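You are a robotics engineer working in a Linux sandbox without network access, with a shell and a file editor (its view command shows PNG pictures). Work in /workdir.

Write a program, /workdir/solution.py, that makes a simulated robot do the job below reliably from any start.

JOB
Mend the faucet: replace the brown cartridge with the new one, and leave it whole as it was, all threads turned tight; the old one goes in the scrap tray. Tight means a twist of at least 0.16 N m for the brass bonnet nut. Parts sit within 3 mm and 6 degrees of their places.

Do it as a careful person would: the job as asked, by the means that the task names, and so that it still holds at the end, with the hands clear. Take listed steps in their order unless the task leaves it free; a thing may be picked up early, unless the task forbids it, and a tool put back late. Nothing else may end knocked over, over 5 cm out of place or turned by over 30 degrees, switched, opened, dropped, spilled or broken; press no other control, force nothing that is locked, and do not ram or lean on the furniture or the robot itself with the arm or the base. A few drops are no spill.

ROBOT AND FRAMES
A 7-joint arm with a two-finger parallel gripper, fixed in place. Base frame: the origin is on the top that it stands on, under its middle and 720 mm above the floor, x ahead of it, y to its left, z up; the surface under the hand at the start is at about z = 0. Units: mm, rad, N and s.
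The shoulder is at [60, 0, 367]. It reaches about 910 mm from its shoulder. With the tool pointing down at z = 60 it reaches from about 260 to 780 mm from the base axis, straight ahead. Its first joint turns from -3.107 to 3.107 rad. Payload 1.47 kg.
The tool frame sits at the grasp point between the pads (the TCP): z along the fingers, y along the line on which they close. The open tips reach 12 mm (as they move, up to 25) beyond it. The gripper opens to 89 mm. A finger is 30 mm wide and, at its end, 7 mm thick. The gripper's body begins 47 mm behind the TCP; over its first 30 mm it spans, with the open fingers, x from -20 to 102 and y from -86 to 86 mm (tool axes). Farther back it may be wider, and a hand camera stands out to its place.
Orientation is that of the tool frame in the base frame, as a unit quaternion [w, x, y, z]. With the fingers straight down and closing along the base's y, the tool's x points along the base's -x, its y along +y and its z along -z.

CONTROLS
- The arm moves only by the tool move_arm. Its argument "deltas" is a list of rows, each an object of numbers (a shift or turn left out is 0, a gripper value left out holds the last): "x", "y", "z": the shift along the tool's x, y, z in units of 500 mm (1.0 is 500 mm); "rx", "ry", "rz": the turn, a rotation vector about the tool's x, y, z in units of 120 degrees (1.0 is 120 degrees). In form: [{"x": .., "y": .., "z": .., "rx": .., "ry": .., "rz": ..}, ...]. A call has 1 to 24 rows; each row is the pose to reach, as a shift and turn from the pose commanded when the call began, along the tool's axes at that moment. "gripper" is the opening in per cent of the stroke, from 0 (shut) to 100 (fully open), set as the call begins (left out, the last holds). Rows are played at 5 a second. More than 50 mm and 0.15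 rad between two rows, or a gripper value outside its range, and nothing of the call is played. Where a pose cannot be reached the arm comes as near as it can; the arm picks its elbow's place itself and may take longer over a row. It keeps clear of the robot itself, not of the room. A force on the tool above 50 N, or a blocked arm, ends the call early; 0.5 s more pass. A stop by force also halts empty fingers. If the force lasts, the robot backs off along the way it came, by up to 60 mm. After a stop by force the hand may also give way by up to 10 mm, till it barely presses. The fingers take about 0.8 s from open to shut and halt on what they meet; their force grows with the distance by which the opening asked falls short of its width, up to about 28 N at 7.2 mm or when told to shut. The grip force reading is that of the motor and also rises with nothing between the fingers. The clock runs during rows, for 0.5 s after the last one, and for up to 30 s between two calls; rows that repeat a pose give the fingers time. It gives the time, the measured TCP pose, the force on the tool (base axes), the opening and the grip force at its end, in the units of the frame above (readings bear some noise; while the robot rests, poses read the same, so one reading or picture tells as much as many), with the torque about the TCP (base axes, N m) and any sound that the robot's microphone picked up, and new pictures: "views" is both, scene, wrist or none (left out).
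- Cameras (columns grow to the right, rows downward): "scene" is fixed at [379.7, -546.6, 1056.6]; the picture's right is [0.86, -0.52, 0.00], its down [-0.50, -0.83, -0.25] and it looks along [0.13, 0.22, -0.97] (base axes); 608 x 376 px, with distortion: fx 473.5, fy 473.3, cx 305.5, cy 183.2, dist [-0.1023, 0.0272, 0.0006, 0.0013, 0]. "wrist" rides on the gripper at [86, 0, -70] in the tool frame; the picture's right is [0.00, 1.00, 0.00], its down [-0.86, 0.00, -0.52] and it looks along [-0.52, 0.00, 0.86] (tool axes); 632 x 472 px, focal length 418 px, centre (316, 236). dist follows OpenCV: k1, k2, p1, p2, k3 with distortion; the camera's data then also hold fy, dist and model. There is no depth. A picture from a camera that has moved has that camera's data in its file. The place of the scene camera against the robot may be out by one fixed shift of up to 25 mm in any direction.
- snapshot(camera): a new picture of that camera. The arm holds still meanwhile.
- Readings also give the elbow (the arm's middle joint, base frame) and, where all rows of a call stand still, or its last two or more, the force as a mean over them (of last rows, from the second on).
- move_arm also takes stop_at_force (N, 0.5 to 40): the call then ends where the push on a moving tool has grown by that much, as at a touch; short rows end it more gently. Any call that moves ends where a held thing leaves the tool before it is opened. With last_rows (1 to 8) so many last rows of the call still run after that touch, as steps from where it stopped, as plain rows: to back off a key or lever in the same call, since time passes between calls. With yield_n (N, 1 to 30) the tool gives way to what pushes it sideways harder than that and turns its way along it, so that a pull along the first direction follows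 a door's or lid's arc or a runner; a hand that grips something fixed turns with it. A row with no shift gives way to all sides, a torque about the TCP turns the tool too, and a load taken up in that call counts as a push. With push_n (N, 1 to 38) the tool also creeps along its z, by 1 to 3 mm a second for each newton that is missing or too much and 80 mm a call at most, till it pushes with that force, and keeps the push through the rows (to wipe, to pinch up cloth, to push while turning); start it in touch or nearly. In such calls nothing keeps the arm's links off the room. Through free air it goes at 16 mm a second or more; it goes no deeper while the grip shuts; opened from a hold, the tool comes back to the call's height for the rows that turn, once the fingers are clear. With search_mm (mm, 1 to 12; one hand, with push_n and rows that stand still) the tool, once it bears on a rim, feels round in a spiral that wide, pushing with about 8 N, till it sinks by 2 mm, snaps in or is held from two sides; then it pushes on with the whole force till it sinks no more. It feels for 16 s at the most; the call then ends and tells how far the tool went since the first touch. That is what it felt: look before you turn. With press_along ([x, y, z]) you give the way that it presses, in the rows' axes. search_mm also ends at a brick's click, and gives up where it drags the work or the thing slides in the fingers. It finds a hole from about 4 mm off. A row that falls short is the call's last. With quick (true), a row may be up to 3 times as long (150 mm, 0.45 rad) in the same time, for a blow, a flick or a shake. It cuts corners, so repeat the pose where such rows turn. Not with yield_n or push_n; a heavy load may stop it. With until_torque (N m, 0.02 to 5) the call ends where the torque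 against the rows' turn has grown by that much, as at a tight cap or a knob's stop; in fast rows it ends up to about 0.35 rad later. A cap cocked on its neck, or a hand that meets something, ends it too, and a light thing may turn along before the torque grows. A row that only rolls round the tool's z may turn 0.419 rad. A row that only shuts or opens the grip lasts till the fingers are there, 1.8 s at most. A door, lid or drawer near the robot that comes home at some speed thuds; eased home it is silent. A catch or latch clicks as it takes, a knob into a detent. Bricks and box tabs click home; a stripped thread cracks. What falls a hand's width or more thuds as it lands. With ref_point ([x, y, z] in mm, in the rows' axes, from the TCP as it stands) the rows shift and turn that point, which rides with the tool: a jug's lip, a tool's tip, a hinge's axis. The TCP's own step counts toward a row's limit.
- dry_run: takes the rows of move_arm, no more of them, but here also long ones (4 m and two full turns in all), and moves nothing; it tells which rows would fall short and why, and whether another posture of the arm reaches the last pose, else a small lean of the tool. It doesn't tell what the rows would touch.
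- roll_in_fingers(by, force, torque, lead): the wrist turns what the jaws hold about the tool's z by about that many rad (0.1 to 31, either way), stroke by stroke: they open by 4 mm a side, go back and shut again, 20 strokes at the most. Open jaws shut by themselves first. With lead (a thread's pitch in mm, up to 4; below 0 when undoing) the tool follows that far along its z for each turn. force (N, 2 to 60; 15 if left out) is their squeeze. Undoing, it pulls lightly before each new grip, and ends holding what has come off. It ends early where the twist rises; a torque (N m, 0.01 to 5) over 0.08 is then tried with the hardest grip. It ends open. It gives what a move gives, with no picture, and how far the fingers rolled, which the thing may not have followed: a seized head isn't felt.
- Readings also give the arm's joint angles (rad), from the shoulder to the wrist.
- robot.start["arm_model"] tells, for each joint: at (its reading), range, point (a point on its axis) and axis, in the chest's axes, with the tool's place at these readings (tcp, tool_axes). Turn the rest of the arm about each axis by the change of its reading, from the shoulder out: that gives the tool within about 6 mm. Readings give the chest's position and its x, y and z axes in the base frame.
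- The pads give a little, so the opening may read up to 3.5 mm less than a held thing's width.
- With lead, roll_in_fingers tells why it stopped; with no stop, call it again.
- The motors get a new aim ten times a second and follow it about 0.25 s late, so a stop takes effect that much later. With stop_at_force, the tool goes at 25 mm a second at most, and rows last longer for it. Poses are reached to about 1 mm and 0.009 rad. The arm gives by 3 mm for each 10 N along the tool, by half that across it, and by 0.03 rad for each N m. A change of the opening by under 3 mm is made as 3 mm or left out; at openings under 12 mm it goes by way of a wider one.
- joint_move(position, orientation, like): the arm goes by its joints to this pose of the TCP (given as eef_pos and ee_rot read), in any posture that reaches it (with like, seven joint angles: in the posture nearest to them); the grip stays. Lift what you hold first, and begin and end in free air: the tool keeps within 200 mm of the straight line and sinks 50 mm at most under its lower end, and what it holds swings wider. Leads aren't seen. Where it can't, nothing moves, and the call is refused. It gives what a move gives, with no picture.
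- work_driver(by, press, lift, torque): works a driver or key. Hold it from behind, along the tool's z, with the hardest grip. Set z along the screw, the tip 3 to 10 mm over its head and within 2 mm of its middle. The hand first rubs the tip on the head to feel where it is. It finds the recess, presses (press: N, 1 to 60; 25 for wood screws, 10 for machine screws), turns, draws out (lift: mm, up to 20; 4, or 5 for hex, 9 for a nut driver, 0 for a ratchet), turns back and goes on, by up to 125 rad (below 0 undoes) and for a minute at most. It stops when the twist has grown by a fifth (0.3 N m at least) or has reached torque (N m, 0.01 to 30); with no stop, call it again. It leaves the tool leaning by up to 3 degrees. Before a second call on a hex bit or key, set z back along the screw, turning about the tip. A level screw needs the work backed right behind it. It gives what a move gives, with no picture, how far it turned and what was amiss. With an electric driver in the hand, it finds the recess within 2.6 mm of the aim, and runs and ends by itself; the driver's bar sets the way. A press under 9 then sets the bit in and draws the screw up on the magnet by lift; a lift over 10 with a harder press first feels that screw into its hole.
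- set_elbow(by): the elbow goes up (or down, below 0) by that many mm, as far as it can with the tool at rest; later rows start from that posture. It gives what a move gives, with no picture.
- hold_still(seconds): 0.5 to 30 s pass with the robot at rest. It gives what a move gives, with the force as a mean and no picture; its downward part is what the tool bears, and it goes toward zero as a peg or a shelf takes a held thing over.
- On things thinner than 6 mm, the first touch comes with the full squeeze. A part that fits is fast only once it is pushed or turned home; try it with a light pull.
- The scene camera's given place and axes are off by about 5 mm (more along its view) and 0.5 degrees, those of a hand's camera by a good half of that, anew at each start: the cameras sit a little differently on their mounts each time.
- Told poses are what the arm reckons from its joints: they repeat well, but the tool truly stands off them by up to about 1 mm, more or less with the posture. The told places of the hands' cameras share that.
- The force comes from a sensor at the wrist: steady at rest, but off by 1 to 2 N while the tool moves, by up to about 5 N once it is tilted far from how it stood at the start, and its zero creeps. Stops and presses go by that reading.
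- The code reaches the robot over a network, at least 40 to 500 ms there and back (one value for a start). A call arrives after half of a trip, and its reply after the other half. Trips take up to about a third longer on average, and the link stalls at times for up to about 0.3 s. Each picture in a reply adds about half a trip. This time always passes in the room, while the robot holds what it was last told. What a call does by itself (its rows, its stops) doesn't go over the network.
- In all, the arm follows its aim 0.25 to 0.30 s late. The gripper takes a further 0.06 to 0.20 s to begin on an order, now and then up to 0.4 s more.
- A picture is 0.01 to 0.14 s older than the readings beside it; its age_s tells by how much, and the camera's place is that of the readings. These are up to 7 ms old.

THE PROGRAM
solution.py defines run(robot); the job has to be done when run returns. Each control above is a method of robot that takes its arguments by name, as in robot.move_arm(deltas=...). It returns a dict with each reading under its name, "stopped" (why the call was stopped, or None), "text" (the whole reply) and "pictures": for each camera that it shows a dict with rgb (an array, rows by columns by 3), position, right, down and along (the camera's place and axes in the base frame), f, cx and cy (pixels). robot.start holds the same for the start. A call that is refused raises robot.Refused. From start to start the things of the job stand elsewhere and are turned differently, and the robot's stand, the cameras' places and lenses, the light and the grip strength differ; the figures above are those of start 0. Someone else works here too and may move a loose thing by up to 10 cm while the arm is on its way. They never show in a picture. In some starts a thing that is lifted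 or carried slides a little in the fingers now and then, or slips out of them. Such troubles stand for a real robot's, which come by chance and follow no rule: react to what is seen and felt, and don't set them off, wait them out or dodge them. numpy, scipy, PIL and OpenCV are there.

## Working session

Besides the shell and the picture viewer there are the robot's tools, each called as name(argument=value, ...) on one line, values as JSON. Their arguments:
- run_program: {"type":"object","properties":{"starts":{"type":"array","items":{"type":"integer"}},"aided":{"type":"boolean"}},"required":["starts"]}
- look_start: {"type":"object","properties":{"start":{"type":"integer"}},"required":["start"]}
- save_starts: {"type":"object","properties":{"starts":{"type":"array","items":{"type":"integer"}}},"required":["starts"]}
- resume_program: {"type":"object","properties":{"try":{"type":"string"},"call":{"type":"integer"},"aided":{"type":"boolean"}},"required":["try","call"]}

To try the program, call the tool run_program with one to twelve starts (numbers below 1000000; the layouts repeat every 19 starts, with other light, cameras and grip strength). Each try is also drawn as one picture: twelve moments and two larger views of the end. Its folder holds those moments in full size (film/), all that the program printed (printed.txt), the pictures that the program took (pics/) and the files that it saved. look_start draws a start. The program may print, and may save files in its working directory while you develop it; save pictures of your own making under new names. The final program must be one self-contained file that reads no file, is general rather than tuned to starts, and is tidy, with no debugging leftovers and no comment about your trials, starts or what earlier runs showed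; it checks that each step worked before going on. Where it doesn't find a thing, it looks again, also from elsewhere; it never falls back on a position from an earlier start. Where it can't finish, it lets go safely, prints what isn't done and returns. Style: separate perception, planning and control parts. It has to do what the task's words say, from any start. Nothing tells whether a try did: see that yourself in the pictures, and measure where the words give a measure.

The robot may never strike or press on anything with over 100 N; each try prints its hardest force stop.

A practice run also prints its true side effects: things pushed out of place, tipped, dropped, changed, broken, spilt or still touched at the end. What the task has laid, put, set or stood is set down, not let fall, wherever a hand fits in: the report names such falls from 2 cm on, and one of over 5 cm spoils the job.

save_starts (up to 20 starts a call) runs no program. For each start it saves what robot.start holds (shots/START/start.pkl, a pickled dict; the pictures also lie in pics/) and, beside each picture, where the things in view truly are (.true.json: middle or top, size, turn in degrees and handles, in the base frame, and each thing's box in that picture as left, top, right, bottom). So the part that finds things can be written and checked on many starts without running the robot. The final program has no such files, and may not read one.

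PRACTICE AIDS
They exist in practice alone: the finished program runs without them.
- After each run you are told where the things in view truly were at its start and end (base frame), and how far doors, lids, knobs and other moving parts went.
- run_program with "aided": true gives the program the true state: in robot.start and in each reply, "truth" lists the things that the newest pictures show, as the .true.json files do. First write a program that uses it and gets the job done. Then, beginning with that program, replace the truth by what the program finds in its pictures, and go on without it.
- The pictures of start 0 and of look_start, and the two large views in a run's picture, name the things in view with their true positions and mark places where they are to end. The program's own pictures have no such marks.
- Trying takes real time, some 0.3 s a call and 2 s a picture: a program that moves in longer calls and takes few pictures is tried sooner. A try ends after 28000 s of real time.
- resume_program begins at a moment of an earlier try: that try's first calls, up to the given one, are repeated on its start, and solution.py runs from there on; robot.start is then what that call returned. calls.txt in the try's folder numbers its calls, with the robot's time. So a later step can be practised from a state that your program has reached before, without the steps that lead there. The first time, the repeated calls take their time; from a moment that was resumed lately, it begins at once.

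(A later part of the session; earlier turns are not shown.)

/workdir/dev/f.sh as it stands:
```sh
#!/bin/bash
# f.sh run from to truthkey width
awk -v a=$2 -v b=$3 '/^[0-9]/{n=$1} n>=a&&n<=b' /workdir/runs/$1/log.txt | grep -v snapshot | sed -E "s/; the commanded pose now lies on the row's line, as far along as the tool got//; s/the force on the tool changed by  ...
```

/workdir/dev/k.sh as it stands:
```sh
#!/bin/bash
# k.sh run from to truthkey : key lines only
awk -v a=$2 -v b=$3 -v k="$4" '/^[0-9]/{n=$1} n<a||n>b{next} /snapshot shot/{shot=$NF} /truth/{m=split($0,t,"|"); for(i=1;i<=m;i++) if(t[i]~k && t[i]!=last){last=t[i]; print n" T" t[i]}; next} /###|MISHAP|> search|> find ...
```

```bash
cd /workdir/dev && ./f.sh 034_start6 28 75 lever 235 | sed -E 's/lever\/(lay_aside|recover)\.//' | grep -v "follow_plate" | head -75
```

```text
28 take_off.draw_out.rise move1 p[61.9, -383.3, 204] F[0.1, 0, -0.8] w32.0 q7 0.744 Z[-0, -0]  E663 J[-1.64, -0.08, 0.07, 2.52, 0.01, 0.7] 
29 take_off.draw_out.rise move2 {'gripper': 41.67} p[62.2, -383.8, 219.1] F[0, 0, 0] w37.1 q7 0.744 Z[-0, -0]  E664 J[-1.64, -0.12, 0.07, 2.51, 0.01, 0.75] 
30 take_off.draw_out.rise move4 p[62.2, -383.7, 218.8] F[0.1, 0, 0] w37.1 q7 0.744 Z[-0, -0]  E664 J[-1.64, -0.12, 0.07, 2.51, 0.01, 0.75] 
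31 take_off.draw_out.rise move1 {'gripper': 0.0} p[62.4, -384.3, 220.4] F[0.1, 0.2, 3.3] w0.0 q7 0.742 Z[-0, -0]  E664 J[-1.64, -0.12, 0.07, 2.51, 0.01, 0.75] 
   T lever [41, -408, 168] y-43.0 t25 
### SLIP lever take_off.draw_out.rise at [62.4, -384.3, 220.4] -> [([41, -408, 168], 25)]
!!! MISHAP ('the held thing left the tool (test)',)
33 lever/recover move6 p[62.5, -384.2, 220.3] F[0.3, 0.4, 3.3] w0.0 q7 0.742 Z[-0, -0]  E664 J[-1.64, -0.12, 0.07, 2.51, 0.01, 0.75] 
34 lever/recover move3 {'gripper': 58.56} p[62.1, -383.4, 217.9] F[0.2, 0.1, 0.2] w52.6 q7 0.74 Z[-0, 0.1]  E664 J[-1.64, -0.12, 0.07, 2.51, 0.01, 0.74] 
35 locate.overviews.cross.go move12 p[62.5, -344.6, 334.8] F[0, -0.2, 0.2] w52.6 q7 -0.017 Z[-0.4, 29.9]  E598 J[-1.57, -0.86, 0.01, 2.92, 0.02, 0.54] 
   T lever [41, -408, 168] y-42.0 t24 
 > find_propped(lever, Pose([107.87 -277.76 16.5 ] h-51.5 up[-44.84 -35.67 0. ])) = None [0.3s]
 > find_propped(lever, Pose([109.85 -279.81 16.5 ] h-54.7 up[-46.74 -33.14 0. ])) = None [0.3s]
 > search(lever) = None [7.4s]
37 locate.visit.cross.go move8 p[60.5, -384.8, 236.1] F[0.1, -0.1, 0] w52.6 q7 0.707 Z[0.1, 0]  E664 J[-1.83, -0.15, 0.26, 2.49, 0.05, 0.81] 
   T lever [41, -408, 168] y-42.0 t24 
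 > find_on_axis(lever, Pose([62.33 -384.67 160. ] h-132.6 up[0. 0. 57.3]), 45.00, 4.00) = (Pose([64.07 -384.88 161.17] h-133.3 up[-6.97 -7.51 56.38]), 0.51) [1.2s]
39 take_off.visit.cross.go move2 {'gripper': 58.56} p[61.7, -384.1, 235.7] F[0.1, 0.1, 0.1] w52.6 q7 0.709 Z[0.1, 0]  E664 J[-1.83, -0.15, 0.26, 2.49, 0.05, 0.81] 
   T lever [41, -408, 168] y-42.0 t24 
 > find_on_axis(lever, Pose([62.42 -384.68 160. ] h-132.6 up[0. 0. 57.3]), 0.00, 3.00) = (Pose([63.03 -384.43 160.02] h-132.7 up[-2. -2.15 57.22]), 0.38) [0.1s]
 > find_on_axis(lever, Pose([62.42 -384.68 160. ] h-132.6 up[0. 0. 57.3]), 45.00, 4.00) = (Pose([62.61 -384.06 161.63] h-131.9 up[-6.1 -6.9 56.55]), 0.49) [0.6s]
41 take_off.close_on.go move2 p[61.6, -384.2, 235.8] F[0.1, 0, 0.1] w52.6 q7 0.709 Z[0.1, 0]  E664 J[-1.83, -0.15, 0.26, 2.49, 0.05, 0.81] 
42 take_off.close_on move11 sf5.0 p[62.5, -383.8, 186.8] F[0, 0, -0.2] w52.6 q7 0.742 Z[0.1, 0]  E662 J[-1.82, -0.04, 0.26, 2.54, 0.01, 0.64] 
43 take_off.close_on move1 {'gripper': 0.0} p[62.5, -383.9, 187] F[0.3, 0.1, 0.1] w32.0 q7 0.74 Z[0.1, 0]  E662 J[-1.82, -0.04, 0.26, 2.54, 0.01, 0.64] 
   T lever [40, -408, 168] y-42.0 t24 
 > centre_in_hand(lever, Pose([63.19 -384.52 160.16] h-132.7 up[-1.94 -2.2 57.23])) = (Pose([62.55 -387.26 160.15] h-132.6 up[-1.94 -2.2 57.23]), 0.25) [0.1s]
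45 take_off.draw_out move3 p[62.6, -383.6, 188.3] F[0.1, -0.2, -0.8] w32.0 q7 0.74 Z[0.1, 0]  E662 J[-1.82, -0.04, 0.26, 2.54, 0.01, 0.65] 
46 take_off.draw_out move3 p[62.6, -383.7, 190.2] F[0.1, 0, -0.9] w32.0 q7 0.738 Z[0.1, 0]  E662 J[-1.81, -0.05, 0.25, 2.54, 0.02, 0.65] 
47 take_off.draw_out.rise move3 p[62.1, -384.5, 217.8] F[0.1, 0.1, -0.7] w32.0 q7 0.721 Z[0.1, 0]  E664 J[-1.8, -0.12, 0.24, 2.51, 0.04, 0.74] 
   T lever [40, -409, 199] y-42.0 t24 
 > follow_in_hand(lever, Pose([62.81 -385.18 191.09] h-132.7 up[-1.96 -2.22 57.22])) = (Pose([64.96 -383.23 196.36] h-132.7 up[-12.72 -13.9 54.12]), 0.47) [0.1s]
 > choose_spot = ([-76.3 -313.87 33.64], [-1.57 0.34]) [0.1s]
49 park.cross.go move10 p[-77.4, -313.8, 133.6] F[-0.3, -0.1, -0.6] w32.0 q7 -1.166 Z[0.1, 18.9]  E659 J[-0.6, -0.14, -1.3, 2.88, 0.82, -0.04] 
   T lever [-77, -351, 126] y0.0 t5 
 > follow_in_hand(lever, Pose([-76.23 -318.86 112.41] h-90.3 up[-0.1 -0. 57.3])) = (Pose([-76.2 -317.81 115.82] h-90.3 up[-0.15 -10.51 56.33]), 0.62) [0.1s]
 > choose_spot = ([-76.32 -311.65 29.3 ], [-1.57 0.52]) [0.0s]
51 park.cross.go move5 p[-77.1, -311.9, 133.8] F[0, 0.1, -0.5] w32.0 q7 -1.314 Z[0, 28.4]  E618 J[-0.44, -0.55, -1.57, 2.98, 0.72, -0.42] 
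52 park.cross set_0 {'by': 300.0} p[-77.4, -311.6, 133.3] F[0.2, -0.1, -0.5] w32.0 q7 -0.627 Z[0.1, 28.3]  E642 J[-0.43, -0.31, -1.82, 3.03, -0.12, -0.36] ['out of reach, approached as far as the arm can: row 1']
53 park.cross move15 p[-77.6, -311.3, 161.8] F[0, 0.1, -0.3] w32.0 q7 -0.937 Z[0.2, 28.4]  E648 J[-0.93, -0.37, -1.16, 3.04, 0.36, -0.21] ["stopped in row 3: the arm was blocked (arm near the robot's body); the commande
!!! MISHAP ("stopped in row 3: the arm was blocked (arm near the robot's body); the commanded pose is now the measured one",)
54 park.cross set_0 {'by': 300.0} p[-77.6, -311.2, 161.6] F[-0.2, 0, -0.6] w32.0 q7 -0.361 Z[0.2, 28.4]  E652 J[-1.02, -0.28, -1.31, 3.04, -0.43, -0.21] ['out of reach, approached as far as the arm can: row 1']
55 park.cross.go move2 p[-77, -311.7, 134.1] F[0, -0.2, -0.7] w32.0 q7 -0.529 Z[0.1, 28.8]  E643 J[-0.39, -0.28, -1.9, 3.03, -0.25, -0.38] 
56 park.cross set_0 {'by': 300.0} p[-77.1, -311.7, 134] F[0, 0, -0.5] w32.0 q7 -0.131 Z[-0, 28.7]  E649 J[0.07, -0.17, -2.47, 2.99, -0.72, -0.44] ['out of reach, approached as far as the arm can: row 1']
57 park.set_down.go move2 p[-77.6, -311, 133.9] F[0.2, -0.1, -0.4] w32.0 q7 -0.119 Z[0.1, 28.3]  E649 J[0.07, -0.16, -2.46, 2.98, -0.72, -0.42] 
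58 park.set_down move21 sf3.0 p[-78.1, -311, 41.1] F[-0.2, 0.8, 1.3] w31.7 q7 -0.71 Z[0.2, 28.3]  E561 J[0.44, -0.7, -2.71, 2.88, -0.15, -0.76] ["stopped in row 21: touch"]
!!! MISHAP ('something is in its way',)
59 lever/recover move6 p[-78.1, -311.1, 41.1] F[-0.5, 0.7, 0.9] w31.7 q7 -0.71 Z[0.1, 28.3]  E561 J[0.44, -0.7, -2.71, 2.88, -0.15, -0.76] 
60 withdraw.rise move6 p[-77.4, -311, 133.1] F[0.1, -0.1, -0.7] w31.7 q7 -0.208 Z[0.1, 28.3]  E649 J[-0.08, -0.18, -2.29, 3, -0.62, -0.41] 
 > choose_spot = ([-173.27 -343.79 29.3 ], [-1.35 0.52]) [0.0s]
61 park.cross move15 p[-76.7, -311.2, 429.3] F[0.2, 0.1, -0.6] w31.7 q7 1.686 q56 [-2.171, -1.36] Z[0.2, 28.5]  E621 J[-0.4, 0.66, -2.36, 2.21, -2.17, -1.36] 
62 park.cross set_0 {'by': 300.0} p[-77.4, -311.6, 429.4] F[0.2, -0.2, -0.5] w31.7 q7 2.084 q56 [-2.553, -1.065] Z[0.3, 28.4]  E657 J[0.37, 0.38, -2.79, 2.14, -2.55, -1.06] ['out of reach, approached as far as the arm c
63 park.cross.go move8 p[-173.3, -343.4, 133] F[0.2, 0, -0.6] w31.7 q7 1.232 q56 [-2.426, -0.367] Z[-5.7, 27.8]  E599 J[0.09, -0.52, -2.62, 2.23, -2.43, -0.37] 
64 park.cross set_0 {'by': 300.0} p[-174.1, -343.6, 133.3] F[0.4, -0.1, -0.6] w31.7 q7 1.005 q56 [-2.194, -0.417] Z[-5.7, 27.8]  E605 J[0.23, -0.48, -2.8, 2.27, -2.19, -0.42] ['out of reach, approached as far as the arm
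65 park.cross move15 p[-173.8, -343.9, 429.9] F[0.2, -0.1, -0.8] w31.7 q7 1.883 q56 [-2.663, -1.14] Z[-5.9, 27.6]  E657 J[0.2, -0.05, -2.65, 1.75, -2.66, -1.14] 
66 park.cross.go move8 p[-174.1, -343.7, 133.7] F[0.1, 0, -0.5] w31.7 q7 1.353 q56 [-2.543, -0.36] Z[-5.9, 27.7]  E597 J[0.06, -0.53, -2.56, 2.2, -2.54, -0.36] 
67 park.cross set_0 {'by': 300.0} p[-174.6, -343.7, 133.4] F[0, 0, -0.4] w31.7 q7 1.021 q56 [-2.217, -0.421] Z[-6.1, 27.9]  E603 J[0.21, -0.48, -2.78, 2.25, -2.22, -0.42] ['out of reach, approached as far as the arm can
   T lever [-165, -380, 131] y16.0 t2 
 > follow_in_hand(lever, Pose([-172.03 -350.9 116.29] h-77.7 up[-0.08 0.02 57.3 ])) = (Pose([-172.21 -350.82 117.65] h-77.7 up[0.46 -2.45 57.25]), 0.47) [0.1s]
 > choose_spot = ([-173.27 -343.79 29.3 ], [-1.35 0.52]) [0.0s]
69 park.cross move15 p[-174.3, -343.4, 430.3] F[0.1, -0.1, -0.8] w31.7 q7 1.876 q56 [-2.658, -1.14] Z[-6.2, 27.8]  E657 J[0.16, -0.05, -2.61, 1.75, -2.66, -1.14] 
70 park.cross.go move8 p[-173.9, -342.9, 133.3] F[0.4, 0.1, -0.6] w31.7 q7 1.367 q56 [-2.564, -0.358] Z[-6.1, 27.9]  E595 J[0.04, -0.54, -2.54, 2.2, -2.56, -0.36] 
71 park.cross set_0 {'by': 300.0} p[-174.1, -342.8, 133.4] F[0.1, 0, -0.6] w31.7 q7 1.065 q56 [-2.264, -0.408] Z[-6.1, 27.9]  E602 J[0.18, -0.49, -2.74, 2.25, -2.26, -0.41] ['out of reach, approached as far as the arm c
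72 park.cross move15 p[-174.3, -343.4, 430.2] F[0.2, 0, -1] w31.7 q7 1.876 q56 [-2.658, -1.141] Z[-6.1, 27.9]  E657 J[0.17, -0.05, -2.63, 1.75, -2.66, -1.14] 
73 park.cross.go move8 p[-174.1, -343.7, 133.3] F[0.4, 0.1, -0.8] w31.7 q7 1.361 q56 [-2.555, -0.365] Z[-6.3, 27.7]  E595 J[0.05, -0.54, -2.55, 2.19, -2.56, -0.36] 
74 park.cross set_0 {'by': 300.0} p[-174.3, -343.6, 133.6] F[0, 0.1, -0.6] w31.7 q7 1.054 q56 [-2.25, -0.417] Z[-6.3, 27.7]  E603 J[0.2, -0.49, -2.76, 2.25, -2.25, -0.42] ['out of reach, approached as far as the arm can
75 park.set_down move21 sf3.0 p[-174.6, -343.5, 41.1] F[0.4, 0.9, 0.9] w31.7 q7 0.812 q56 [-2.234, -0.14] Z[-6.1, 27.8]  E528 J[-0.02, -0.84, -2.59, 2.21, -2.23, -0.14] ["stopped in row 21: touch"]
!!! MISHAP ('something is in its way',)
```

```bash
cd /workdir/dev && n=$(grep -B3 "SLIP old" ../runs/034_start4/log.txt | grep -E '^[0-9]+' | tail -1 | cut -d' ' -f1); ./k.sh 034_start4 $n 400 brown 170 | grep -v "= None$" | head -24; python crop.py old:034_start4:41 old:034_start4:43 old:034_start4:44 old:034_start4:45 old:034_start4:46 old:034_start4:47 old:034_start4:48 old:034_start4:49
```

```text
144 T brown [521, -303, 25] y-6.0 t90
144 s38 ### SLIP old cartridge old cartridge/scrap.cross.go at [729.1, -351.1, 172.4] -> [([521, -303, 25], 90)]
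144 s38 !!! MISHAP ('the held thing left the tool (test)',)
179 s52 !!! MISHAP ('it is not to be seen',)
216 s66 !!! MISHAP ('it is not to be seen',)
250 s80 !!! MISHAP ('it is not to be seen',)
282 s94 !!! MISHAP ('it is not to be seen',)
300 s102 > search(old cartridge) = Pose([522 -265 25. ] h-6.5 up[-6 -56 -0. ])
300 s102 > choose_grip = Grip([520 -289 40.3 ] [-1 0. ] False)
302 s103 > rest = Pose([523 -264 25. ] h-6.5 up[-6 -56 -0. ])
306 T brown [520, -303, 25] y-6.0 t90
307 s104 !!! MISHAP ('the tray is out of reach',)
308 s104 !!! MISHAP ('the tray is out of reach',)
309 s104 !!! MISHAP ('the tray is out of reach',)
310 s104 !!! MISHAP ('the tray is out of reach',)
311 s104 !!! MISHAP ('the tray is out of reach',)
312 s104 !!! MISHAP ('the tray is out of reach',)
313 s104 !!! MISHAP ('the tray is out of reach',)
313 s104 !!! MISHAP ('no try worked',)
313 s104 ### FAILED scrap old cartridge
314 s104 > choose_spot = ([566.9 -219.8 40], [0. -0.])
316 T brown [584, -220, 118] y88.0 t90
316 s105 > choose_spot = ([566.9 -219.8 40], [0. -0.])
321 T brown [584, -221, 25] y90.0 t90
```

View /tmp/m.png

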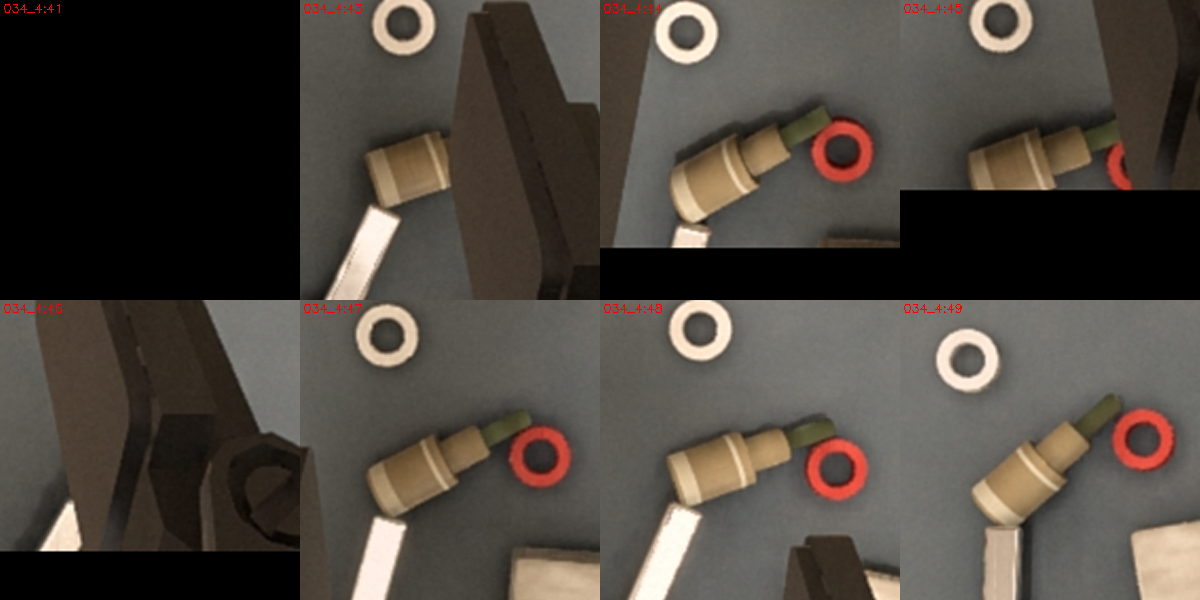

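```bash
cd /workdir/dev; ls; wc -l p*.py; cat b.sh; cat p0_head.py p1_parts.py
```

```text
b.sh
base.py
crop.py
d1.py
data.py
e1.py
e10.py
e2.py
e3.py
e4.py
e5.py
e6.py
e7.py
e8.py
e9.py
ed.py
f.sh
fk.py
jq.py
k.sh
lg.sh
lib.py
lint.py
mk.sh
mont.py
off.py
old1
old2
old3
p0_head.py
p1_parts.py
p2a_view.py
p2b_bench.py
p2c_fit.py
p2d_parts.py
p3_plan.py
p4_arm.py
p5_job.py
p6_job.py
pr.sh
sh.py
sm.py
st.py
t1.py
t10.py
t11.py
t12.py
t13.py
t14.py
t15.py
t16.py
t2.py
t20.py
t21.py
t22.py
t23.py
t24.py
t25.py
t26.py
t27.py
t3.py
t30.py
t31.py
t32.py
t4.py
t40.py
t41.py
t42.py
t43.py
t44.py
t45.py
t46.py
t47.py
t48.py
t5.py
t50.py
t51.py
t6.py
t7.py
t8.py
t9.py
w.py
x1.py
x2.py
x3.py
x4.py
x5.py
xc.py
   92 p0_head.py
  215 p1_parts.py
  140 p2a_view.py
  197 p2b_bench.py
  121 p2c_fit.py
  142 p2d_parts.py
  374 p3_plan.py
  166 p4_arm.py
  259 p5_job.py
  333 p6_job.py
 2039 total
#!/bin/bash
cd /workdir/dev; ./mk.sh p0_head.py p1_parts.py p2a_view.py p2b_bench.py p2c_fit.py p2d_parts.py p3_plan.py p4_arm.py p5_job.py p6_job.py "$@"
python -m py_compile ../solution.py && wc -l ../solution.py
"""Replace the cartridge of a faucet: take the stack apart, swap the cartridge, build it up again."""
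import copy
import itertools
import math
from contextlib import suppress
from dataclasses import dataclass, replace
from functools import cached_property

import cv2
import numpy as np
from scipy.optimize import least_squares
from scipy.spatial.transform import Rotation

# ======================================================================================
# Geometry helpers (mm, rad, base frame unless said otherwise)
# ======================================================================================

UP = np.array([0.0, 0.0, 1.0])


def unit(v):
    v = np.asarray(v, float)
    return v / np.maximum(np.linalg.norm(v, axis=-1, keepdims=True), 1e-9)


def wrap(angle):
    return (angle + math.pi) % (2 * math.pi) - math.pi


def at(xy, z):
    return np.array([xy[0], xy[1], z], float)


def toward(heading):
    return np.array([math.cos(heading), math.sin(heading)])


def heading_of(v):
    return math.atan2(v[1], v[0])


def spin(vector):
    return Rotation.from_rotvec(vector).as_matrix()


def apart(a, b):
    return float(np.hypot(a[0] - b[0], a[1] - b[1]))


def hand_axes(heading, lean=0.0, bank=0.0):
    """Fingers down, the camera's side toward `heading`; `lean` swings the tips to that side, `bank` to its left."""
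    c, s = math.cos(heading), math.sin(heading)
    return np.array([[c, s, 0], [s, -c, 0], [0, 0, -1.0]]) @ spin([0, lean, 0]) @ spin([bank, 0, 0])


def heading_and_lean(axes):
    heading = math.atan2(axes[0, 1], -axes[1, 1])
    return heading, math.atan2(axes[2, 0], -axes[2, 2])


# ======================================================================================
# The robot's dimensions
# ======================================================================================

SHOULDER = np.array([60.0, 0.0, 367.0])
FULL_STRETCH = 640.0        # from the shoulder to the wrist, with the elbow still a little bent
HAND_LENGTH = 247.0         # from the wrist to the TCP
ROLL_LIMIT = 2.6
UPPER_ARM_LIMIT = 1.45      # with its third joint beyond this, the arm swings its elbow out and down as it stretches
EASY_POSTURE = (-0.06, 0.0, 1.8, 0.0, 1.4, 0.0)     # joints 2 to 7, with the hand pointing down
EASY_RADIUS, EASY_Z = 460.0, 430.0                  # and where the TCP then is
FULL_OPENING = 88.8
FINGER_HALF = 15.0          # half a finger's width
CAMERA_PLACE = np.array([86.26, 0.0, -70.0])
CAMERA_SIGHT = unit([-0.5173, 0.0, 0.8558])
CAMERA_AXES = np.column_stack([[0, 1, 0], np.cross(CAMERA_SIGHT, [0, 1, 0]), CAMERA_SIGHT])
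TOP_DOWN_LEAN = 0.545       # the hand's lean at which its camera looks straight down
SIDE_GIVE = 0.27            # mm by which hand and arm give sideways for each N


def tip_reach(opening):
    """How far the finger tips stand beyond the TCP."""
    return float(np.interp(opening, [0, 15, 25, 35, 45, 55, 70, 89], [24.3, 25.2, 25.3, 24.6, 23.6, 21.8, 18.7, 12.3]))


def bearing(xy):
    return heading_of(np.asarray(xy)[:2] - SHOULDER[:2])


def radius(xy):
    return apart(xy, SHOULDER)


# ======================================================================================
# The things of the job
# ======================================================================================

MAT_Z = 12.0
MAT_HALF = np.array([150.0, 400.0])
PLATE_HALF = np.array([65.0, 75.0])
PLATE_Z = 36.0          # where its bevelled edge shows
PLATE_TOP_Z = 38.0
FAUCET_BOXES = np.array([[[-27, -27, 0], [27, 27, 120]], [[-18, -18, 120], [18, 18, 148]],     # body, stem and spout,
                         [[0, -13, 20], [110, 13, 58]]], float)                                # in the plate's frame
TRAY_HALF = np.array([65.0, 50.0])
TRAY_FLOOR_Z = 16.0
TRAY_RIM_Z = 37.0
SOCKET_Z = 103.0
COLLAR_Z = 111.0
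NECK_Z = 149.4
STEM_Z = 174.4
LEVER_LENGTH = 75.0
LEVER_SAG = 0.11        # the slope of its arm when it lies on its side
DOTS_Z = 182.8
DOT_RADIUS = 2.3
DOTS = np.array([[4.0, -4.0, 23.0], [4.0, 4.0, 23.0]])   # red and blue, in the lever's frame


@dataclass(frozen=True)
class Shape:
    """An outline in the thing's own frame (x to its front, z up its axis)."""
    tubes: tuple = ()   # inner radius, outer radius, lower and upper height
    rims: tuple = ()    # circles: radius, height, and the middle's x and y if it is off the axis
    lines: tuple = ()   # straight edges: two ends
    lit: tuple = ()     # for chrome: the lines that show when it lies with its y up; the rest then mirrors the mat

    def seen_in(self, pose):
        if self.lit and pose.quarters == 1:
            return Shape(lines=tuple(np.array(self.lit) * [1, np.sign(pose.axes[2, 1]), 1]))
        return self

    def above(self, z):
        return Shape(tuple((a, b, max(low, z), high) for a, b, low, high in self.tubes if high > z + 2),
                     tuple(rim for rim in self.rims if rim[1] > z))


def oblong(half, z, inset):
    x, y = half
    return tuple(line for s in (-1, 1) for line in (((s * x, inset - y, z), (s * x, y - inset, z)),
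                                                    ((inset - x, s * y, z), (x - inset, s * y, z))))


def crest(size, z):
    """The arc of a circle about the axis that is turned toward y."""
    points = [at(size * toward(math.pi / 2 + angle), z) for angle in np.linspace(-0.7, 0.7, 4)]
    return tuple(zip(points, points[1:]))


def flanks(x, y, low, high):
    return tuple(((s * x, y, low), (s * x, y, high)) for s in (-1, 1))


@dataclass(frozen=True, eq=False)
class Part:
    """A turned part. Heights count from its foot."""
    name: str
    height: float
    width: float
    seat_z: float       # its foot, when it sits in the faucet
    grip_width: float
    tip_height: float   # where the finger tips go
    opening: float      # the jaws' opening around it
    colour: str
    shape: Shape

    @property
    def boxes(self):
        """Boxes that enclose it, each as a lattice of points."""
        r = self.width / 2
        spans = [((-r, r), (-r, r), (0, self.height))]
        if self is LEVER:
            spans.append(((r, LEVER_LENGTH), (-9, 9), (12, self.height)))
        return np.array([list(itertools.product(*(np.linspace(*ends, 5) for ends in span))) for span in spans])


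CARTRIDGE = Shape(tubes=((0, 12.5, 0.4, 35.7), (0, 8, 35.7, 54), (0, 4.2, 54, 78.5)),
                  rims=((12.5, 0.4), (12.5, 8.3), (12.5, 27.5), (12.5, 30.2), (12.5, 35.7), (8, 54), (4.2, 54), (3.6, 79)))
LEVER = Part("lever", 23.0, 32.0, 160.0, 32.0, 2.5, 52.0, "plain",
             Shape(tubes=((0, 16, 1, 21), (0, 14, 21, 23)),
                   rims=((14, 23), (16, 20.8), (16, 1), (5.3, 0), *((DOT_RADIUS, z, x, y) for x, y, z in DOTS)),
                   lines=(((20, 7.7, 21), (72, 7.7, 21)), ((20, -7.7, 21), (72, -7.7, 21)), ((75, -6, 21), (75, 6, 21))),
                   lit=(((17, 7.7, 16), (73, 7.7, 16)), ((17, 7.7, 21), (73, 7.7, 21)), ((74, 7.7, 17), (74, 7.7, 20)),
                        *crest(16, 0.3), *crest(15.5, 22), *flanks(12.5, 10, 1, 21))))
DOME = Part("dome", 56.5, 50.0, 99.0, 50.0, 24.0, 70.0, "plain",
            Shape(tubes=((23, 25, 0.3, 49), (6.8, 19, 54, 56.5)), rims=((25, 0.3), (24.2, 50.9), (6.8, 56.5)),
                  lit=(*crest(25, 0.3), *crest(21.3, 55), *flanks(20.5, 14.3, 2, 50))))
RING = Part("limit ring", 8.0, 28.0, 140.0, 28.0, 1.2, 44.0, "red",
            Shape(tubes=((8.6, 14, 0.5, 7.7),), rims=((14, 0.5), (13.9, 7.8), (8.5, 0.5), (8.7, 8))))
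NUT = Part("bonnet nut", 37.0, 42.0, 103.0, 42.0, 13.0, 60.0, "brass",
           Shape(tubes=((17, 21, 0.8, 36), (8.8, 20, 33, 37)), rims=((21, 0.8), (17, 0), (20.85, 36.1), (8.75, 37))))
WASHER = Part("washer", 5.0, 29.0, 131.0, 29.0, 0.6, 44.0, "plain",
              Shape(tubes=((8.6, 14.5, 0.5, 4.8),), rims=((14.5, 0.5), (14.4, 4.9), (8.55, 0.6), (8.6, 5))))
OLD = Part("old cartridge", 79.0, 25.0, 95.4, 25.0, 20.0, 44.0, "plain", CARTRIDGE)
NEW = Part("new cartridge", 79.0, 25.0, 95.4, 16.0, 37.0, 40.0, "blue", CARTRIDGE)
PLATE = Shape(lines=oblong(PLATE_HALF, 0.0, 8.0))
MAT = Shape(lines=oblong(MAT_HALF - 5.0, 0.0, 10.0))


@dataclass
class Pose:
    """Where a thing is: the middle of its foot, and its own axes as columns."""
    foot: np.ndarray
    axes: np.ndarray

    def moved(self, axes, origin):
        return Pose(axes @ self.foot + origin, axes @ self.axes)

    def within(self, axes, origin):
        return self.moved(axes.T, -axes.T @ origin)

    def point(self, height):
        return self.foot + height * self.up

    def place(self, local):
        return local @ self.axes.T + self.foot

    def turned(self, vector, height):
        """The pose after a turn about the point at a height on its axis."""
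        pivot, turn = self.point(height), spin(vector)
        return Pose(pivot + turn @ (self.foot - pivot), turn @ self.axes)

    @property
    def front(self):
        return self.axes[:, 0]

    @property
    def up(self):
        return self.axes[:, 2]

    @property
    def tilt(self):
        return math.acos(float(np.clip(self.up[2], -1, 1)))

    @property
    def quarters(self):
        """0 if it stands, 1 if it lies on its side, 2 if it is upside down."""
        return round(self.tilt / (math.pi / 2))


def lengthwise(part, pose):
    """The heading in which a thing lies; None if it is round from above."""
    if pose.quarters == 1:
        return heading_of(pose.up)
    return heading_of(pose.front) if part is LEVER else None


def at_rest(part, axes, xy, floor):
    """How a part that is turned about like `axes` comes to rest on a level surface, with its middle over `xy`."""
    middle = part.height / 2
    pose = Pose(at(xy, floor) - middle * axes[:, 2], axes)
    pose = pose.turned(unit(np.cross(UP, pose.up)) * (pose.quarters * math.pi / 2 - pose.tilt), middle)
    if pose.quarters == 1 and part is LEVER:
        pose = pose.turned(unit(np.cross(UP, pose.front)) * (LEVER_SAG + pose.front[2]), middle)
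    elif pose.quarters == 1:
        pose.axes = np.column_stack([np.cross(UP, pose.up), UP, pose.up])
    return Pose(pose.foot + (part.width / 2 if pose.quarters == 1 else middle) * UP, pose.axes)


def standing(xy, z, heading=0.0):
    return Pose(at(xy, z), spin(heading * UP))


@dataclass
class Slab:
    """A level rectangle; its first half size runs along `heading`."""
    middle: np.ndarray
    heading: float
    half: np.ndarray
    top: float
    rounding: float = 0.0

    @property
    def pose(self):
        return standing(self.middle, self.top, self.heading)

    def corners(self, more):
        return self.place(np.array([[1, 1], [1, -1], [-1, -1], [-1, 1]]) * (self.half + more))

    def at_pose(self, pose):
        return Slab(pose.foot[:2].copy(), heading_of(pose.front), self.half, self.top, self.rounding)

    def local(self, points):
        c, s = toward(self.heading)
        return (np.asarray(points, float)[..., :2] - self.middle[:2]) @ np.array([[c, -s], [s, c]])

    def place(self, local):
        c, s = toward(self.heading)
        return np.asarray(local, float) @ np.array([[c, s], [-s, c]]) + self.middle[:2]

    def outside(self, points):
        """Distance from the outline, seen from above; negative inside."""
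        d = np.abs(self.local(points)) - self.half + self.rounding
        return np.linalg.norm(np.maximum(d, 0), axis=-1) + np.minimum(d.max(axis=-1), 0) - self.rounding

    def gap(self, points):
        side, above = self.outside(points), points[..., 2] - self.top
        return np.where((side > 0) & (above > 0), np.hypot(side, above), np.maximum(side, above))


def post(xy, size, top):
    return Slab(np.asarray(xy, float)[:2], 0.0, np.array([size, size]), top, size)


def bar(a, b, size, top):
    a, b = np.asarray(a, float)[:2], np.asarray(b, float)[:2]
    return Slab((a + b) / 2, heading_of(b - a), np.array([apart(a, b) / 2 + size, size]), top, size)
```

```bash
cd /workdir/dev; cat p4_arm.py
```

```text
# ======================================================================================
# Control: the arm
# ======================================================================================

class Mishap(Exception):
    """A step has failed; a fresh look and another try may mend that."""


def need(thing, complaint):
    if thing is None or (isinstance(thing, (bool, np.bool_)) and not thing):
        raise Mishap(complaint)
    return thing


class Arm:
    """Moves in base-frame poses, and keeps track of the pose that was commanded."""

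    def __init__(self, robot):
        self.robot = robot
        self.mounting = np.zeros(6)                 # the wrist camera's true pose against the told one
        self.bias, self.looks = np.zeros(3), 0      # the TCP's reading against the place that the camera's data give
        self.idle_force = np.zeros(3)
        self.fell_short = False
        self.read(robot.start)
        self.resync()

    def read(self, reply):
        self.place = np.array(reply["eef_pos"], float) - self.bias
        w, x, y, z = reply["ee_rot"]
        self.axes = Rotation.from_quat([x, y, z, w]).as_matrix()
        self.opening = float(reply["width"])
        upright = self.axes[2, 2] < -0.98           # only then does the last joint tell how far the hand is wound
        joints = reply["joint angles"]
        self.wrist_roll = float(joints[6]) if upright else 0.0
        self.tangled = abs(joints[2]) > UPPER_ARM_LIMIT or joints[5] < -0.2 and self.axes[2, 2] < -0.8
        self.elbow = np.array(reply["elbow"], float)
        self.force = np.array(reply.get("mean force", reply["contact_force"]), float) - self.idle_force
        self.stopped = reply.get("stopped") or ""
        self.heard = str(reply.get("heard") or "")

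    def resync(self):
        """Take the measured pose for the commanded one, which is not known after some calls."""
        self.aim, self.aim_axes, self.readings = self.place.copy(), self.axes.copy(), 0

    def learn(self):
        """Use a reading taken in free air: for the force's zero, and for the estimate of the commanded pose."""
        self.idle_force, self.force = self.idle_force + self.force, np.zeros(3)
        self.readings += 1
        gain = max(1.0 / self.readings, 0.25)
        self.aim = self.aim + gain * (self.place - self.aim)
        self.aim_axes = spin(gain * Rotation.from_matrix(self.axes @ self.aim_axes.T).as_rotvec()) @ self.aim_axes

    def look(self):
        picture = self.robot.snapshot(camera="wrist")["pictures"]["wrist"]
        told = View(picture)
        axes = told.axes @ CAMERA_AXES.T
        place = told.place - axes @ CAMERA_PLACE
        self.looks += 1
        drift = (self.place - place) / min(self.looks, 12)
        self.bias, self.place, self.aim = self.bias + drift, self.place - drift, self.aim - drift
        return View(picture, (place, axes, self.opening), self.mounting)

    def row(self, place, axes):
        shift = self.aim_axes.T @ (place - self.aim) / 500.0
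        turn = Rotation.from_matrix(self.aim_axes.T @ axes).as_rotvec() / math.radians(120)
        return dict(zip(("x", "y", "z", "rx", "ry", "rz"), map(float, [*shift, *turn])))

    def play(self, poses, opening=None, **options):
        """Run through poses; True if a touch that was asked for ended them early."""
        if opening is not None:
            options["gripper"] = float(np.clip(100.0 * opening / FULL_OPENING, 0, 100))
        for first in range(0, len(poses), 24):
            batch = poses[first:first + 24]
            reply = self.robot.move_arm(deltas=[self.row(*pose) for pose in batch], **options)
            self.read(reply)
            options.pop("gripper", None)
            if "as much as was asked" in self.stopped:
                way = unit(batch[-1][0] - self.aim)
                self.aim = self.aim + way * ((self.place - self.aim) @ way)
                return True
            self.aim, self.aim_axes = batch[-1]
            if self.stopped or "out of reach" in reply["text"] and np.linalg.norm(self.place - self.aim) > 3.0:
                self.resync()
                self.fell_short = not self.stopped
                raise Mishap(self.stopped or "the arm fell short")
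        return False

    def move(self, *goals, opening=None):
        """Go through free air, pausing at each goal."""
        start = (self.aim, self.aim_axes)
        poses = [pose for leg in legs(start, goals, 45.0, 0.14, self.wrist_roll) for pose in leg + leg[-1:]]
        if opening is not None and abs(opening - self.opening) > 1.5:
            poses += (poses or [start])[-1:] * (3 - len(poses))
        if poses:
            self.play(poses, opening)
            self.learn()

    def raise_elbow(self):
        """Bring the elbow back up if it has swung out to a side, where it could touch things."""
        wrist = self.place - HAND_LENGTH * self.axes[:, 2]
        if abs((self.elbow - SHOULDER)[:2] @ toward(bearing(wrist) + math.pi / 2)) > 75.0:
            self.read(self.robot.set_elbow(by=300.0))

    def untangle(self):
        """Go up and take an easy posture, if the arm could not follow, is wound up or has its wrist flipped over."""
        if not self.fell_short and not self.tangled:
            return
        with suppress(Mishap):
            self.lift(EASY_Z)
        heading = bearing(self.place)
        x, y, z, w = Rotation.from_matrix(hand_axes(heading)).as_quat().tolist()
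        if self.place[2] > EASY_Z - 140.0:
            with suppress(self.robot.Refused):
                self.read(self.robot.joint_move(position=at(SHOULDER[:2] + EASY_RADIUS * toward(heading), EASY_Z).tolist(),
                                                orientation=[w, x, y, z], like=[heading, *EASY_POSTURE]))
                self.resync()
        self.fell_short = False

    def unwind(self):
        """Roll the wrist back if it is at the end of its range."""
        if abs(self.wrist_roll) > ROLL_LIMIT + 0.15:
            self.play([(self.aim, self.aim_axes @ spin([0, 0, -math.copysign(0.4, self.wrist_roll)]))] * 2)

    def shift(self, by, step=45.0, rest=0, **options):
        """Move in a straight line, with the hand's axes just as they are."""
        by = np.asarray(by, float)
        count = max(1, math.ceil(np.linalg.norm(by) / step))
        poses = [(self.aim + by * (i + 1) / count, self.aim_axes) for i in range(count)]
        return self.play(poses + poses[-1:] * rest, **options)

    def wait(self, seconds, **options):
        self.shift([0, 0, 0], rest=round(5 * seconds), **options)

    def jaws(self, opening):
        self.wait(0.4 * (opening > 0), opening=opening)

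    def lift(self, z):
        """Go up to a height, and inward as far as the reach demands."""
        if z > self.aim[2]:
            self.shift(drawn_in(at(self.aim, z), self.aim_axes)[0] - self.aim, step=22.0, rest=1)

    def sink(self, z, step, force=3.0):
        """Go down to a height unless something pushes back first; True at a touch."""
        return self.aim[2] > z and self.shift((z - self.aim[2]) * UP, step=step, stop_at_force=force)

    def strain(self, step, limit):
        """Push down or pull up in short steps, giving way to side loads, up to a force; yields how far each step got."""
        for _ in range(30):
            before = self.place[2]
            if abs(self.force[2]) > limit:
                return
            self.shift(at(SIDE_GIVE * self.force[:2], step), rest=2)
            yield abs(self.place[2] - before)

    def relax(self):
        """End a push or a pull where the hand now is."""
        self.shift(self.place - self.aim, step=3.0, rest=1)

    def roll(self, **options):
        """Turn what is in the jaws; gives the angle."""
        reply = self.robot.roll_in_fingers(**options)
        self.read(reply)
        self.resync()
        return abs(float(reply.get("fingers rolled", 0.0)))
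```

```bash
cd /workdir/dev; cat p5_job.py
```

```text
# ======================================================================================
# Control: looking, carrying and setting down
# ======================================================================================

class Handler:
    """Finds things, takes them and puts them down, and keeps the bench's record true."""

    def __init__(self, robot):
        self.robot = robot
        self.arm = Arm(robot)
        self.bench = None
        self.part = None                # what is in the hand,
        self.held = None                # its pose in the tool frame
        self.gripped = 0.0              # and the opening on it
        self.last_seen = {}
        self.strayed = set()            # parts that were lost once, and may have turned over

    @property
    def load(self):
        """Boxes around the held part, in the tool frame."""
        return self.held.place(self.part.boxes) if self.part else []

    @property
    def carried(self):
        return self.held.moved(self.arm.axes, self.arm.place)

    def check_hold(self):
        if self.part and self.arm.opening < self.gripped - 3.0:
            raise Mishap("it slipped out of the fingers")

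    def go(self, *goals, opening=None):
        self.arm.move(*goals, opening=opening)
        self.check_hold()

    def cross(self, place, axes, opening=None):
        """Go to a pose, or to the lowest clear height above it, and arrive in a sound posture."""
        arm = self.arm
        for _ in range(2):
            arm.untangle()
            arm.raise_elbow()
            self.go(*self.way_over(place, axes, max(arm.opening, opening or 0.0)), opening=opening)
            arm.raise_elbow()
            if not arm.tangled:
                return

    def way_over(self, place, axes, opening):
        """Goals that lead over everything toward a pose."""
        arm = self.arm
        start = (arm.aim, arm.aim_axes)
        way = route(start, (place, axes), arm.wrist_roll)
        end, height = place[2], max(place[2], arm.aim[2])
        if self.bench:
            points = np.vstack([hand_points(opening), *self.load])
            passed = [start, *itertools.chain(*legs(start, way, 20.0, 0.2, arm.wrist_roll))]
            end = max(end, self.bench.clear_height([(place, axes)], points))
            height = max(end, self.bench.clear_height(passed, points))
        goals = [(at(arm.aim, max(height, arm.aim[2])), arm.aim_axes)]
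        goals += [(at(xy, height), turned) for xy, turned in way] + [(at(place, end), axes)]
        return [drawn_in(*goal) for goal in goals]

    def rise(self):
        """Go straight up until hand and load are clear of everything."""
        arm = self.arm
        arm.unwind()
        arm.lift(self.bench.clear_height([(arm.aim, arm.aim_axes)], np.vstack([hand_points(arm.opening), *self.load])))
        self.check_hold()

    def overviews(self, places):
        """Wide looks at those of the places that the camera can get over."""
        for pose in filter(None, map(viewpoint, places)):
            self.cross(*pose)
            yield self.arm.look().past(self.load)

    def around(self, xy, distance):
        return [xy[:2] + distance * toward(self.bench.mat.heading + turn) for turn in np.array([1, 3, 5, 7]) * math.pi / 4]

    def find_faucet(self):
        """Look for the faucet again after it has been moved."""
        bench, views = self.bench, []
        for view in self.overviews([bench.axis] + self.around(bench.axis, 120.0)):
            views.append(view)
            plate = find_plate(views, bench.mat)
            if plate and any(match(PLATE, refine(PLATE, plate.pose, [seen], [4, 4, 0, 0, 0, 0.04]), seen) > 0.4 for seen in views):
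                plate.heading += math.pi * (abs(wrap(plate.heading - bench.plate.heading)) > math.pi / 2)
                bench.plate = plate.at_pose(refine(PLATE, plate.pose, views, [4, 4, 0, 0, 0, 0.04]))
                return
        raise Mishap("the faucet is not to be seen")

    def find_tray(self):
        bench, views = self.bench, []
        for view in self.overviews([bench.tray.middle] + self.around(bench.tray.middle, 120.0)):
            views.append(view)
            tray = find_tray(views, bench.tray.middle, 200.0)
            if tray:
                bench.tray = tray
                return view
        raise Mishap("the tray is not to be seen")

    def visit(self, opening=None):
        """Hover over the faucet and bring its place up to date; gives the picture."""
        bench = self.bench
        for _ in range(4):
            self.cross(at(bench.axis, HOVER_Z), hand_axes(bench.work_heading), opening)
            view = self.arm.look()
            plate = follow_plate(view.past(self.load), bench.plate)
            if plate is None:
                self.find_faucet()
                continue
            moved = apart(plate.middle, bench.plate.middle)
            if self.part is None or moved > 1.5:
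                bench.plate = plate
            if moved < 4.0:
                return view
        raise Mishap("the faucet's place stays unclear")

    def locate(self, part):
        """Find a part that is not where it should be: on the faucet, or anywhere on the table."""
        bench = self.bench
        self.strayed.add(part)
        near = self.last_seen.get(part, bench.mat.middle)
        stations = [bench.mat.place([x, y]) for x in (50.0, -50.0) for y in (-280.0, -95.0, 95.0, 280.0)]
        places = [near] + self.around(near, 110.0) + sorted(stations, key=lambda station: apart(station, near))
        for count, view in enumerate(self.overviews(places)):
            pose = search(part, view, bench)
            if pose:
                bench.loose[part] = pose
                return
            if count == 0 and find_on_axis(part, bench.seat(part), self.visit(), 45.0, 4.0)[1] > 0.45:
                break
        else:
            bench.doubted = []
            need(apart(near, bench.axis) < 60.0, "it is not to be seen")
        bench.stack.append(part)

    def follow(self, view):
        """Note if the held part has slid or swung in the fingers; gives the slide."""
        place, axes, _ = view.hand
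        before = self.held.moved(axes, place)
        after, _ = follow_in_hand(self.part, before, view)
        slide = before.foot[2] - after.foot[2]
        if abs(slide) > 2.2 or before.up @ after.up < math.cos(0.05):
            self.held = after.within(axes, place)
            return slide
        return 0.0

    def close_on(self, part, pose, grip):
        """Come down around a part and grip it."""
        arm = self.arm
        self.go((at(grip.place, arm.aim[2]), grip.axes))
        self.last_seen[part] = pose.foot
        if arm.sink(grip.place[2], 4.8, force=5.0):
            if grip.square or arm.place[2] > grip.place[2] + 7.0:
                tips = [arm.place + arm.axes @ [0.0, side * (arm.opening / 2 + 4.0), tip_reach(arm.opening)] for side in (-1, 1)]
                self.bench.bumps += [post(tip, 6.0, tip[2]) for tip in tips]
                raise Mishap("the fingers met something on their way down")
            arm.shift(1.5 * UP)
        arm.jaws(0.0)
        self.forget(part)
        if not -2.5 < arm.opening - grip.width < 2.0:
            self.bench.doubted.append(pose.point(part.height / 2))
            raise Mishap(f"the jaws shut to {arm.opening:.0f} mm, not on it")
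        if part is not LEVER and pose.quarters == 0:
            pose = standing(pose.foot, pose.foot[2], heading_and_lean(arm.axes)[0])
        self.part, self.held, self.gripped = part, pose.within(arm.axes, arm.place), arm.opening
        if grip.square:
            self.held.foot[1] -= self.held.point(part.height / 2)[1]
        self.bench.doubted, self.bench.bumps = [], []
        view = arm.look()
        place, axes, _ = view.hand
        centred, score = centre_in_hand(part, self.held.moved(axes, place), view)
        if score > 0.4:
            self.held = centred.within(axes, place)

    def forget(self, part):
        self.bench.loose.pop(part, None)
        if part in self.bench.stack:
            self.bench.stack.remove(part)

    def release(self):
        part, self.part = self.part, None
        self.last_seen[part] = self.carried.foot
        banked = abs(self.arm.axes[2, 1]) > 0.5
        self.arm.jaws(self.gripped + 6.0 if banked else part.opening)

    def pick(self, part):
        """Take a loose part from where it rests; tells whether that grip will do for fitting it."""
        bench = self.bench
        for _ in range(4):
            guess = bench.loose[part]
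            planned = need(bench.choose_grip(part, guess), "it is out of reach")
            self.last_seen[part] = guess.foot
            self.cross(planned.place, planned.axes, part.opening)
            pose = self.look_at(part, guess)
            if np.linalg.norm(pose.foot - guess.foot) < 5.0:
                break
        else:
            raise Mishap("its place stays unclear")
        turn = spin(((lengthwise(part, pose) or 0.0) - (lengthwise(part, guess) or 0.0)) * UP)
        self.close_on(part, pose, replace(planned, place=pose.foot + turn @ (planned.place - guess.foot), axes=turn @ planned.axes))
        self.rise()
        return planned.square

    def look_at(self, part, guess):
        """Take a close look at a loose part, and note how it rests."""
        bench, view = self.bench, self.arm.look()
        self.forget(part)
        pose = find_resting(part, guess, view, part in self.strayed)
        if pose is None:
            self.strayed.add(part)
            pose = search(part, view, bench) or find_propped(part, guess, view)
        if pose is None:
            bench.doubted.append(guess.point(part.height / 2))
            raise Mishap("it is not where it was")
        bench.loose[part] = pose
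        return pose

    def set_down(self, place, axes, floor):
        """Lower the held part by touch, let go, and see how it rests."""
        arm, part, bench = self.arm, self.part, self.bench
        self.go((at(place, arm.aim[2]), axes))
        touched = arm.sink(place[2] + 8.0, 4.8) or arm.sink(place[2] - 8.0, 2.5)
        self.check_hold()
        pose, height = self.carried, arm.place[2] - place[2]
        if height > 12.0:
            bench.bumps.append(post(pose.foot, 25.0, floor + height))
            raise Mishap("something is in its way")
        need(touched, "it found nothing to stand on")
        self.release()
        bench.loose[part] = at_rest(part, pose.axes, pose.point(part.height / 2), floor + np.clip(0.6 * height, -0.8, 0.8))
        if steep(axes):
            arm.shift(-30.0 * axes[:, 2], step=8.0)
        self.rise()
        if not steep(axes):
            self.look_at(part, bench.loose[part])

    def park(self):
        """Put the held part on a free place of the mat."""
        place, axes = need(self.bench.choose_spot(self.part, self.held, self.arm.place), "there is no free place for it")
        self.cross(place, axes)
        if not steep(axes):
            self.follow(self.arm.look())
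            place, axes = need(self.bench.choose_spot(self.part, self.held, self.carried.point(self.part.height / 2)),
                               "there is no free place for it")
            self.cross(place, axes)
        self.set_down(place, axes, MAT_Z)

    def recover(self, part):
        """After a mishap: get clear, and settle where the part is."""
        arm = self.arm
        arm.wait(1.0)
        if self.part and arm.opening < self.gripped - 3.0:
            self.last_seen[self.part], self.part = self.carried.foot, None
        if self.part is None:
            arm.jaws(max(part.opening, min(arm.opening + 12.0, FULL_OPENING)))
            self.rise()
            if part not in self.bench.stack and part not in self.bench.loose:
                self.locate(part)
```

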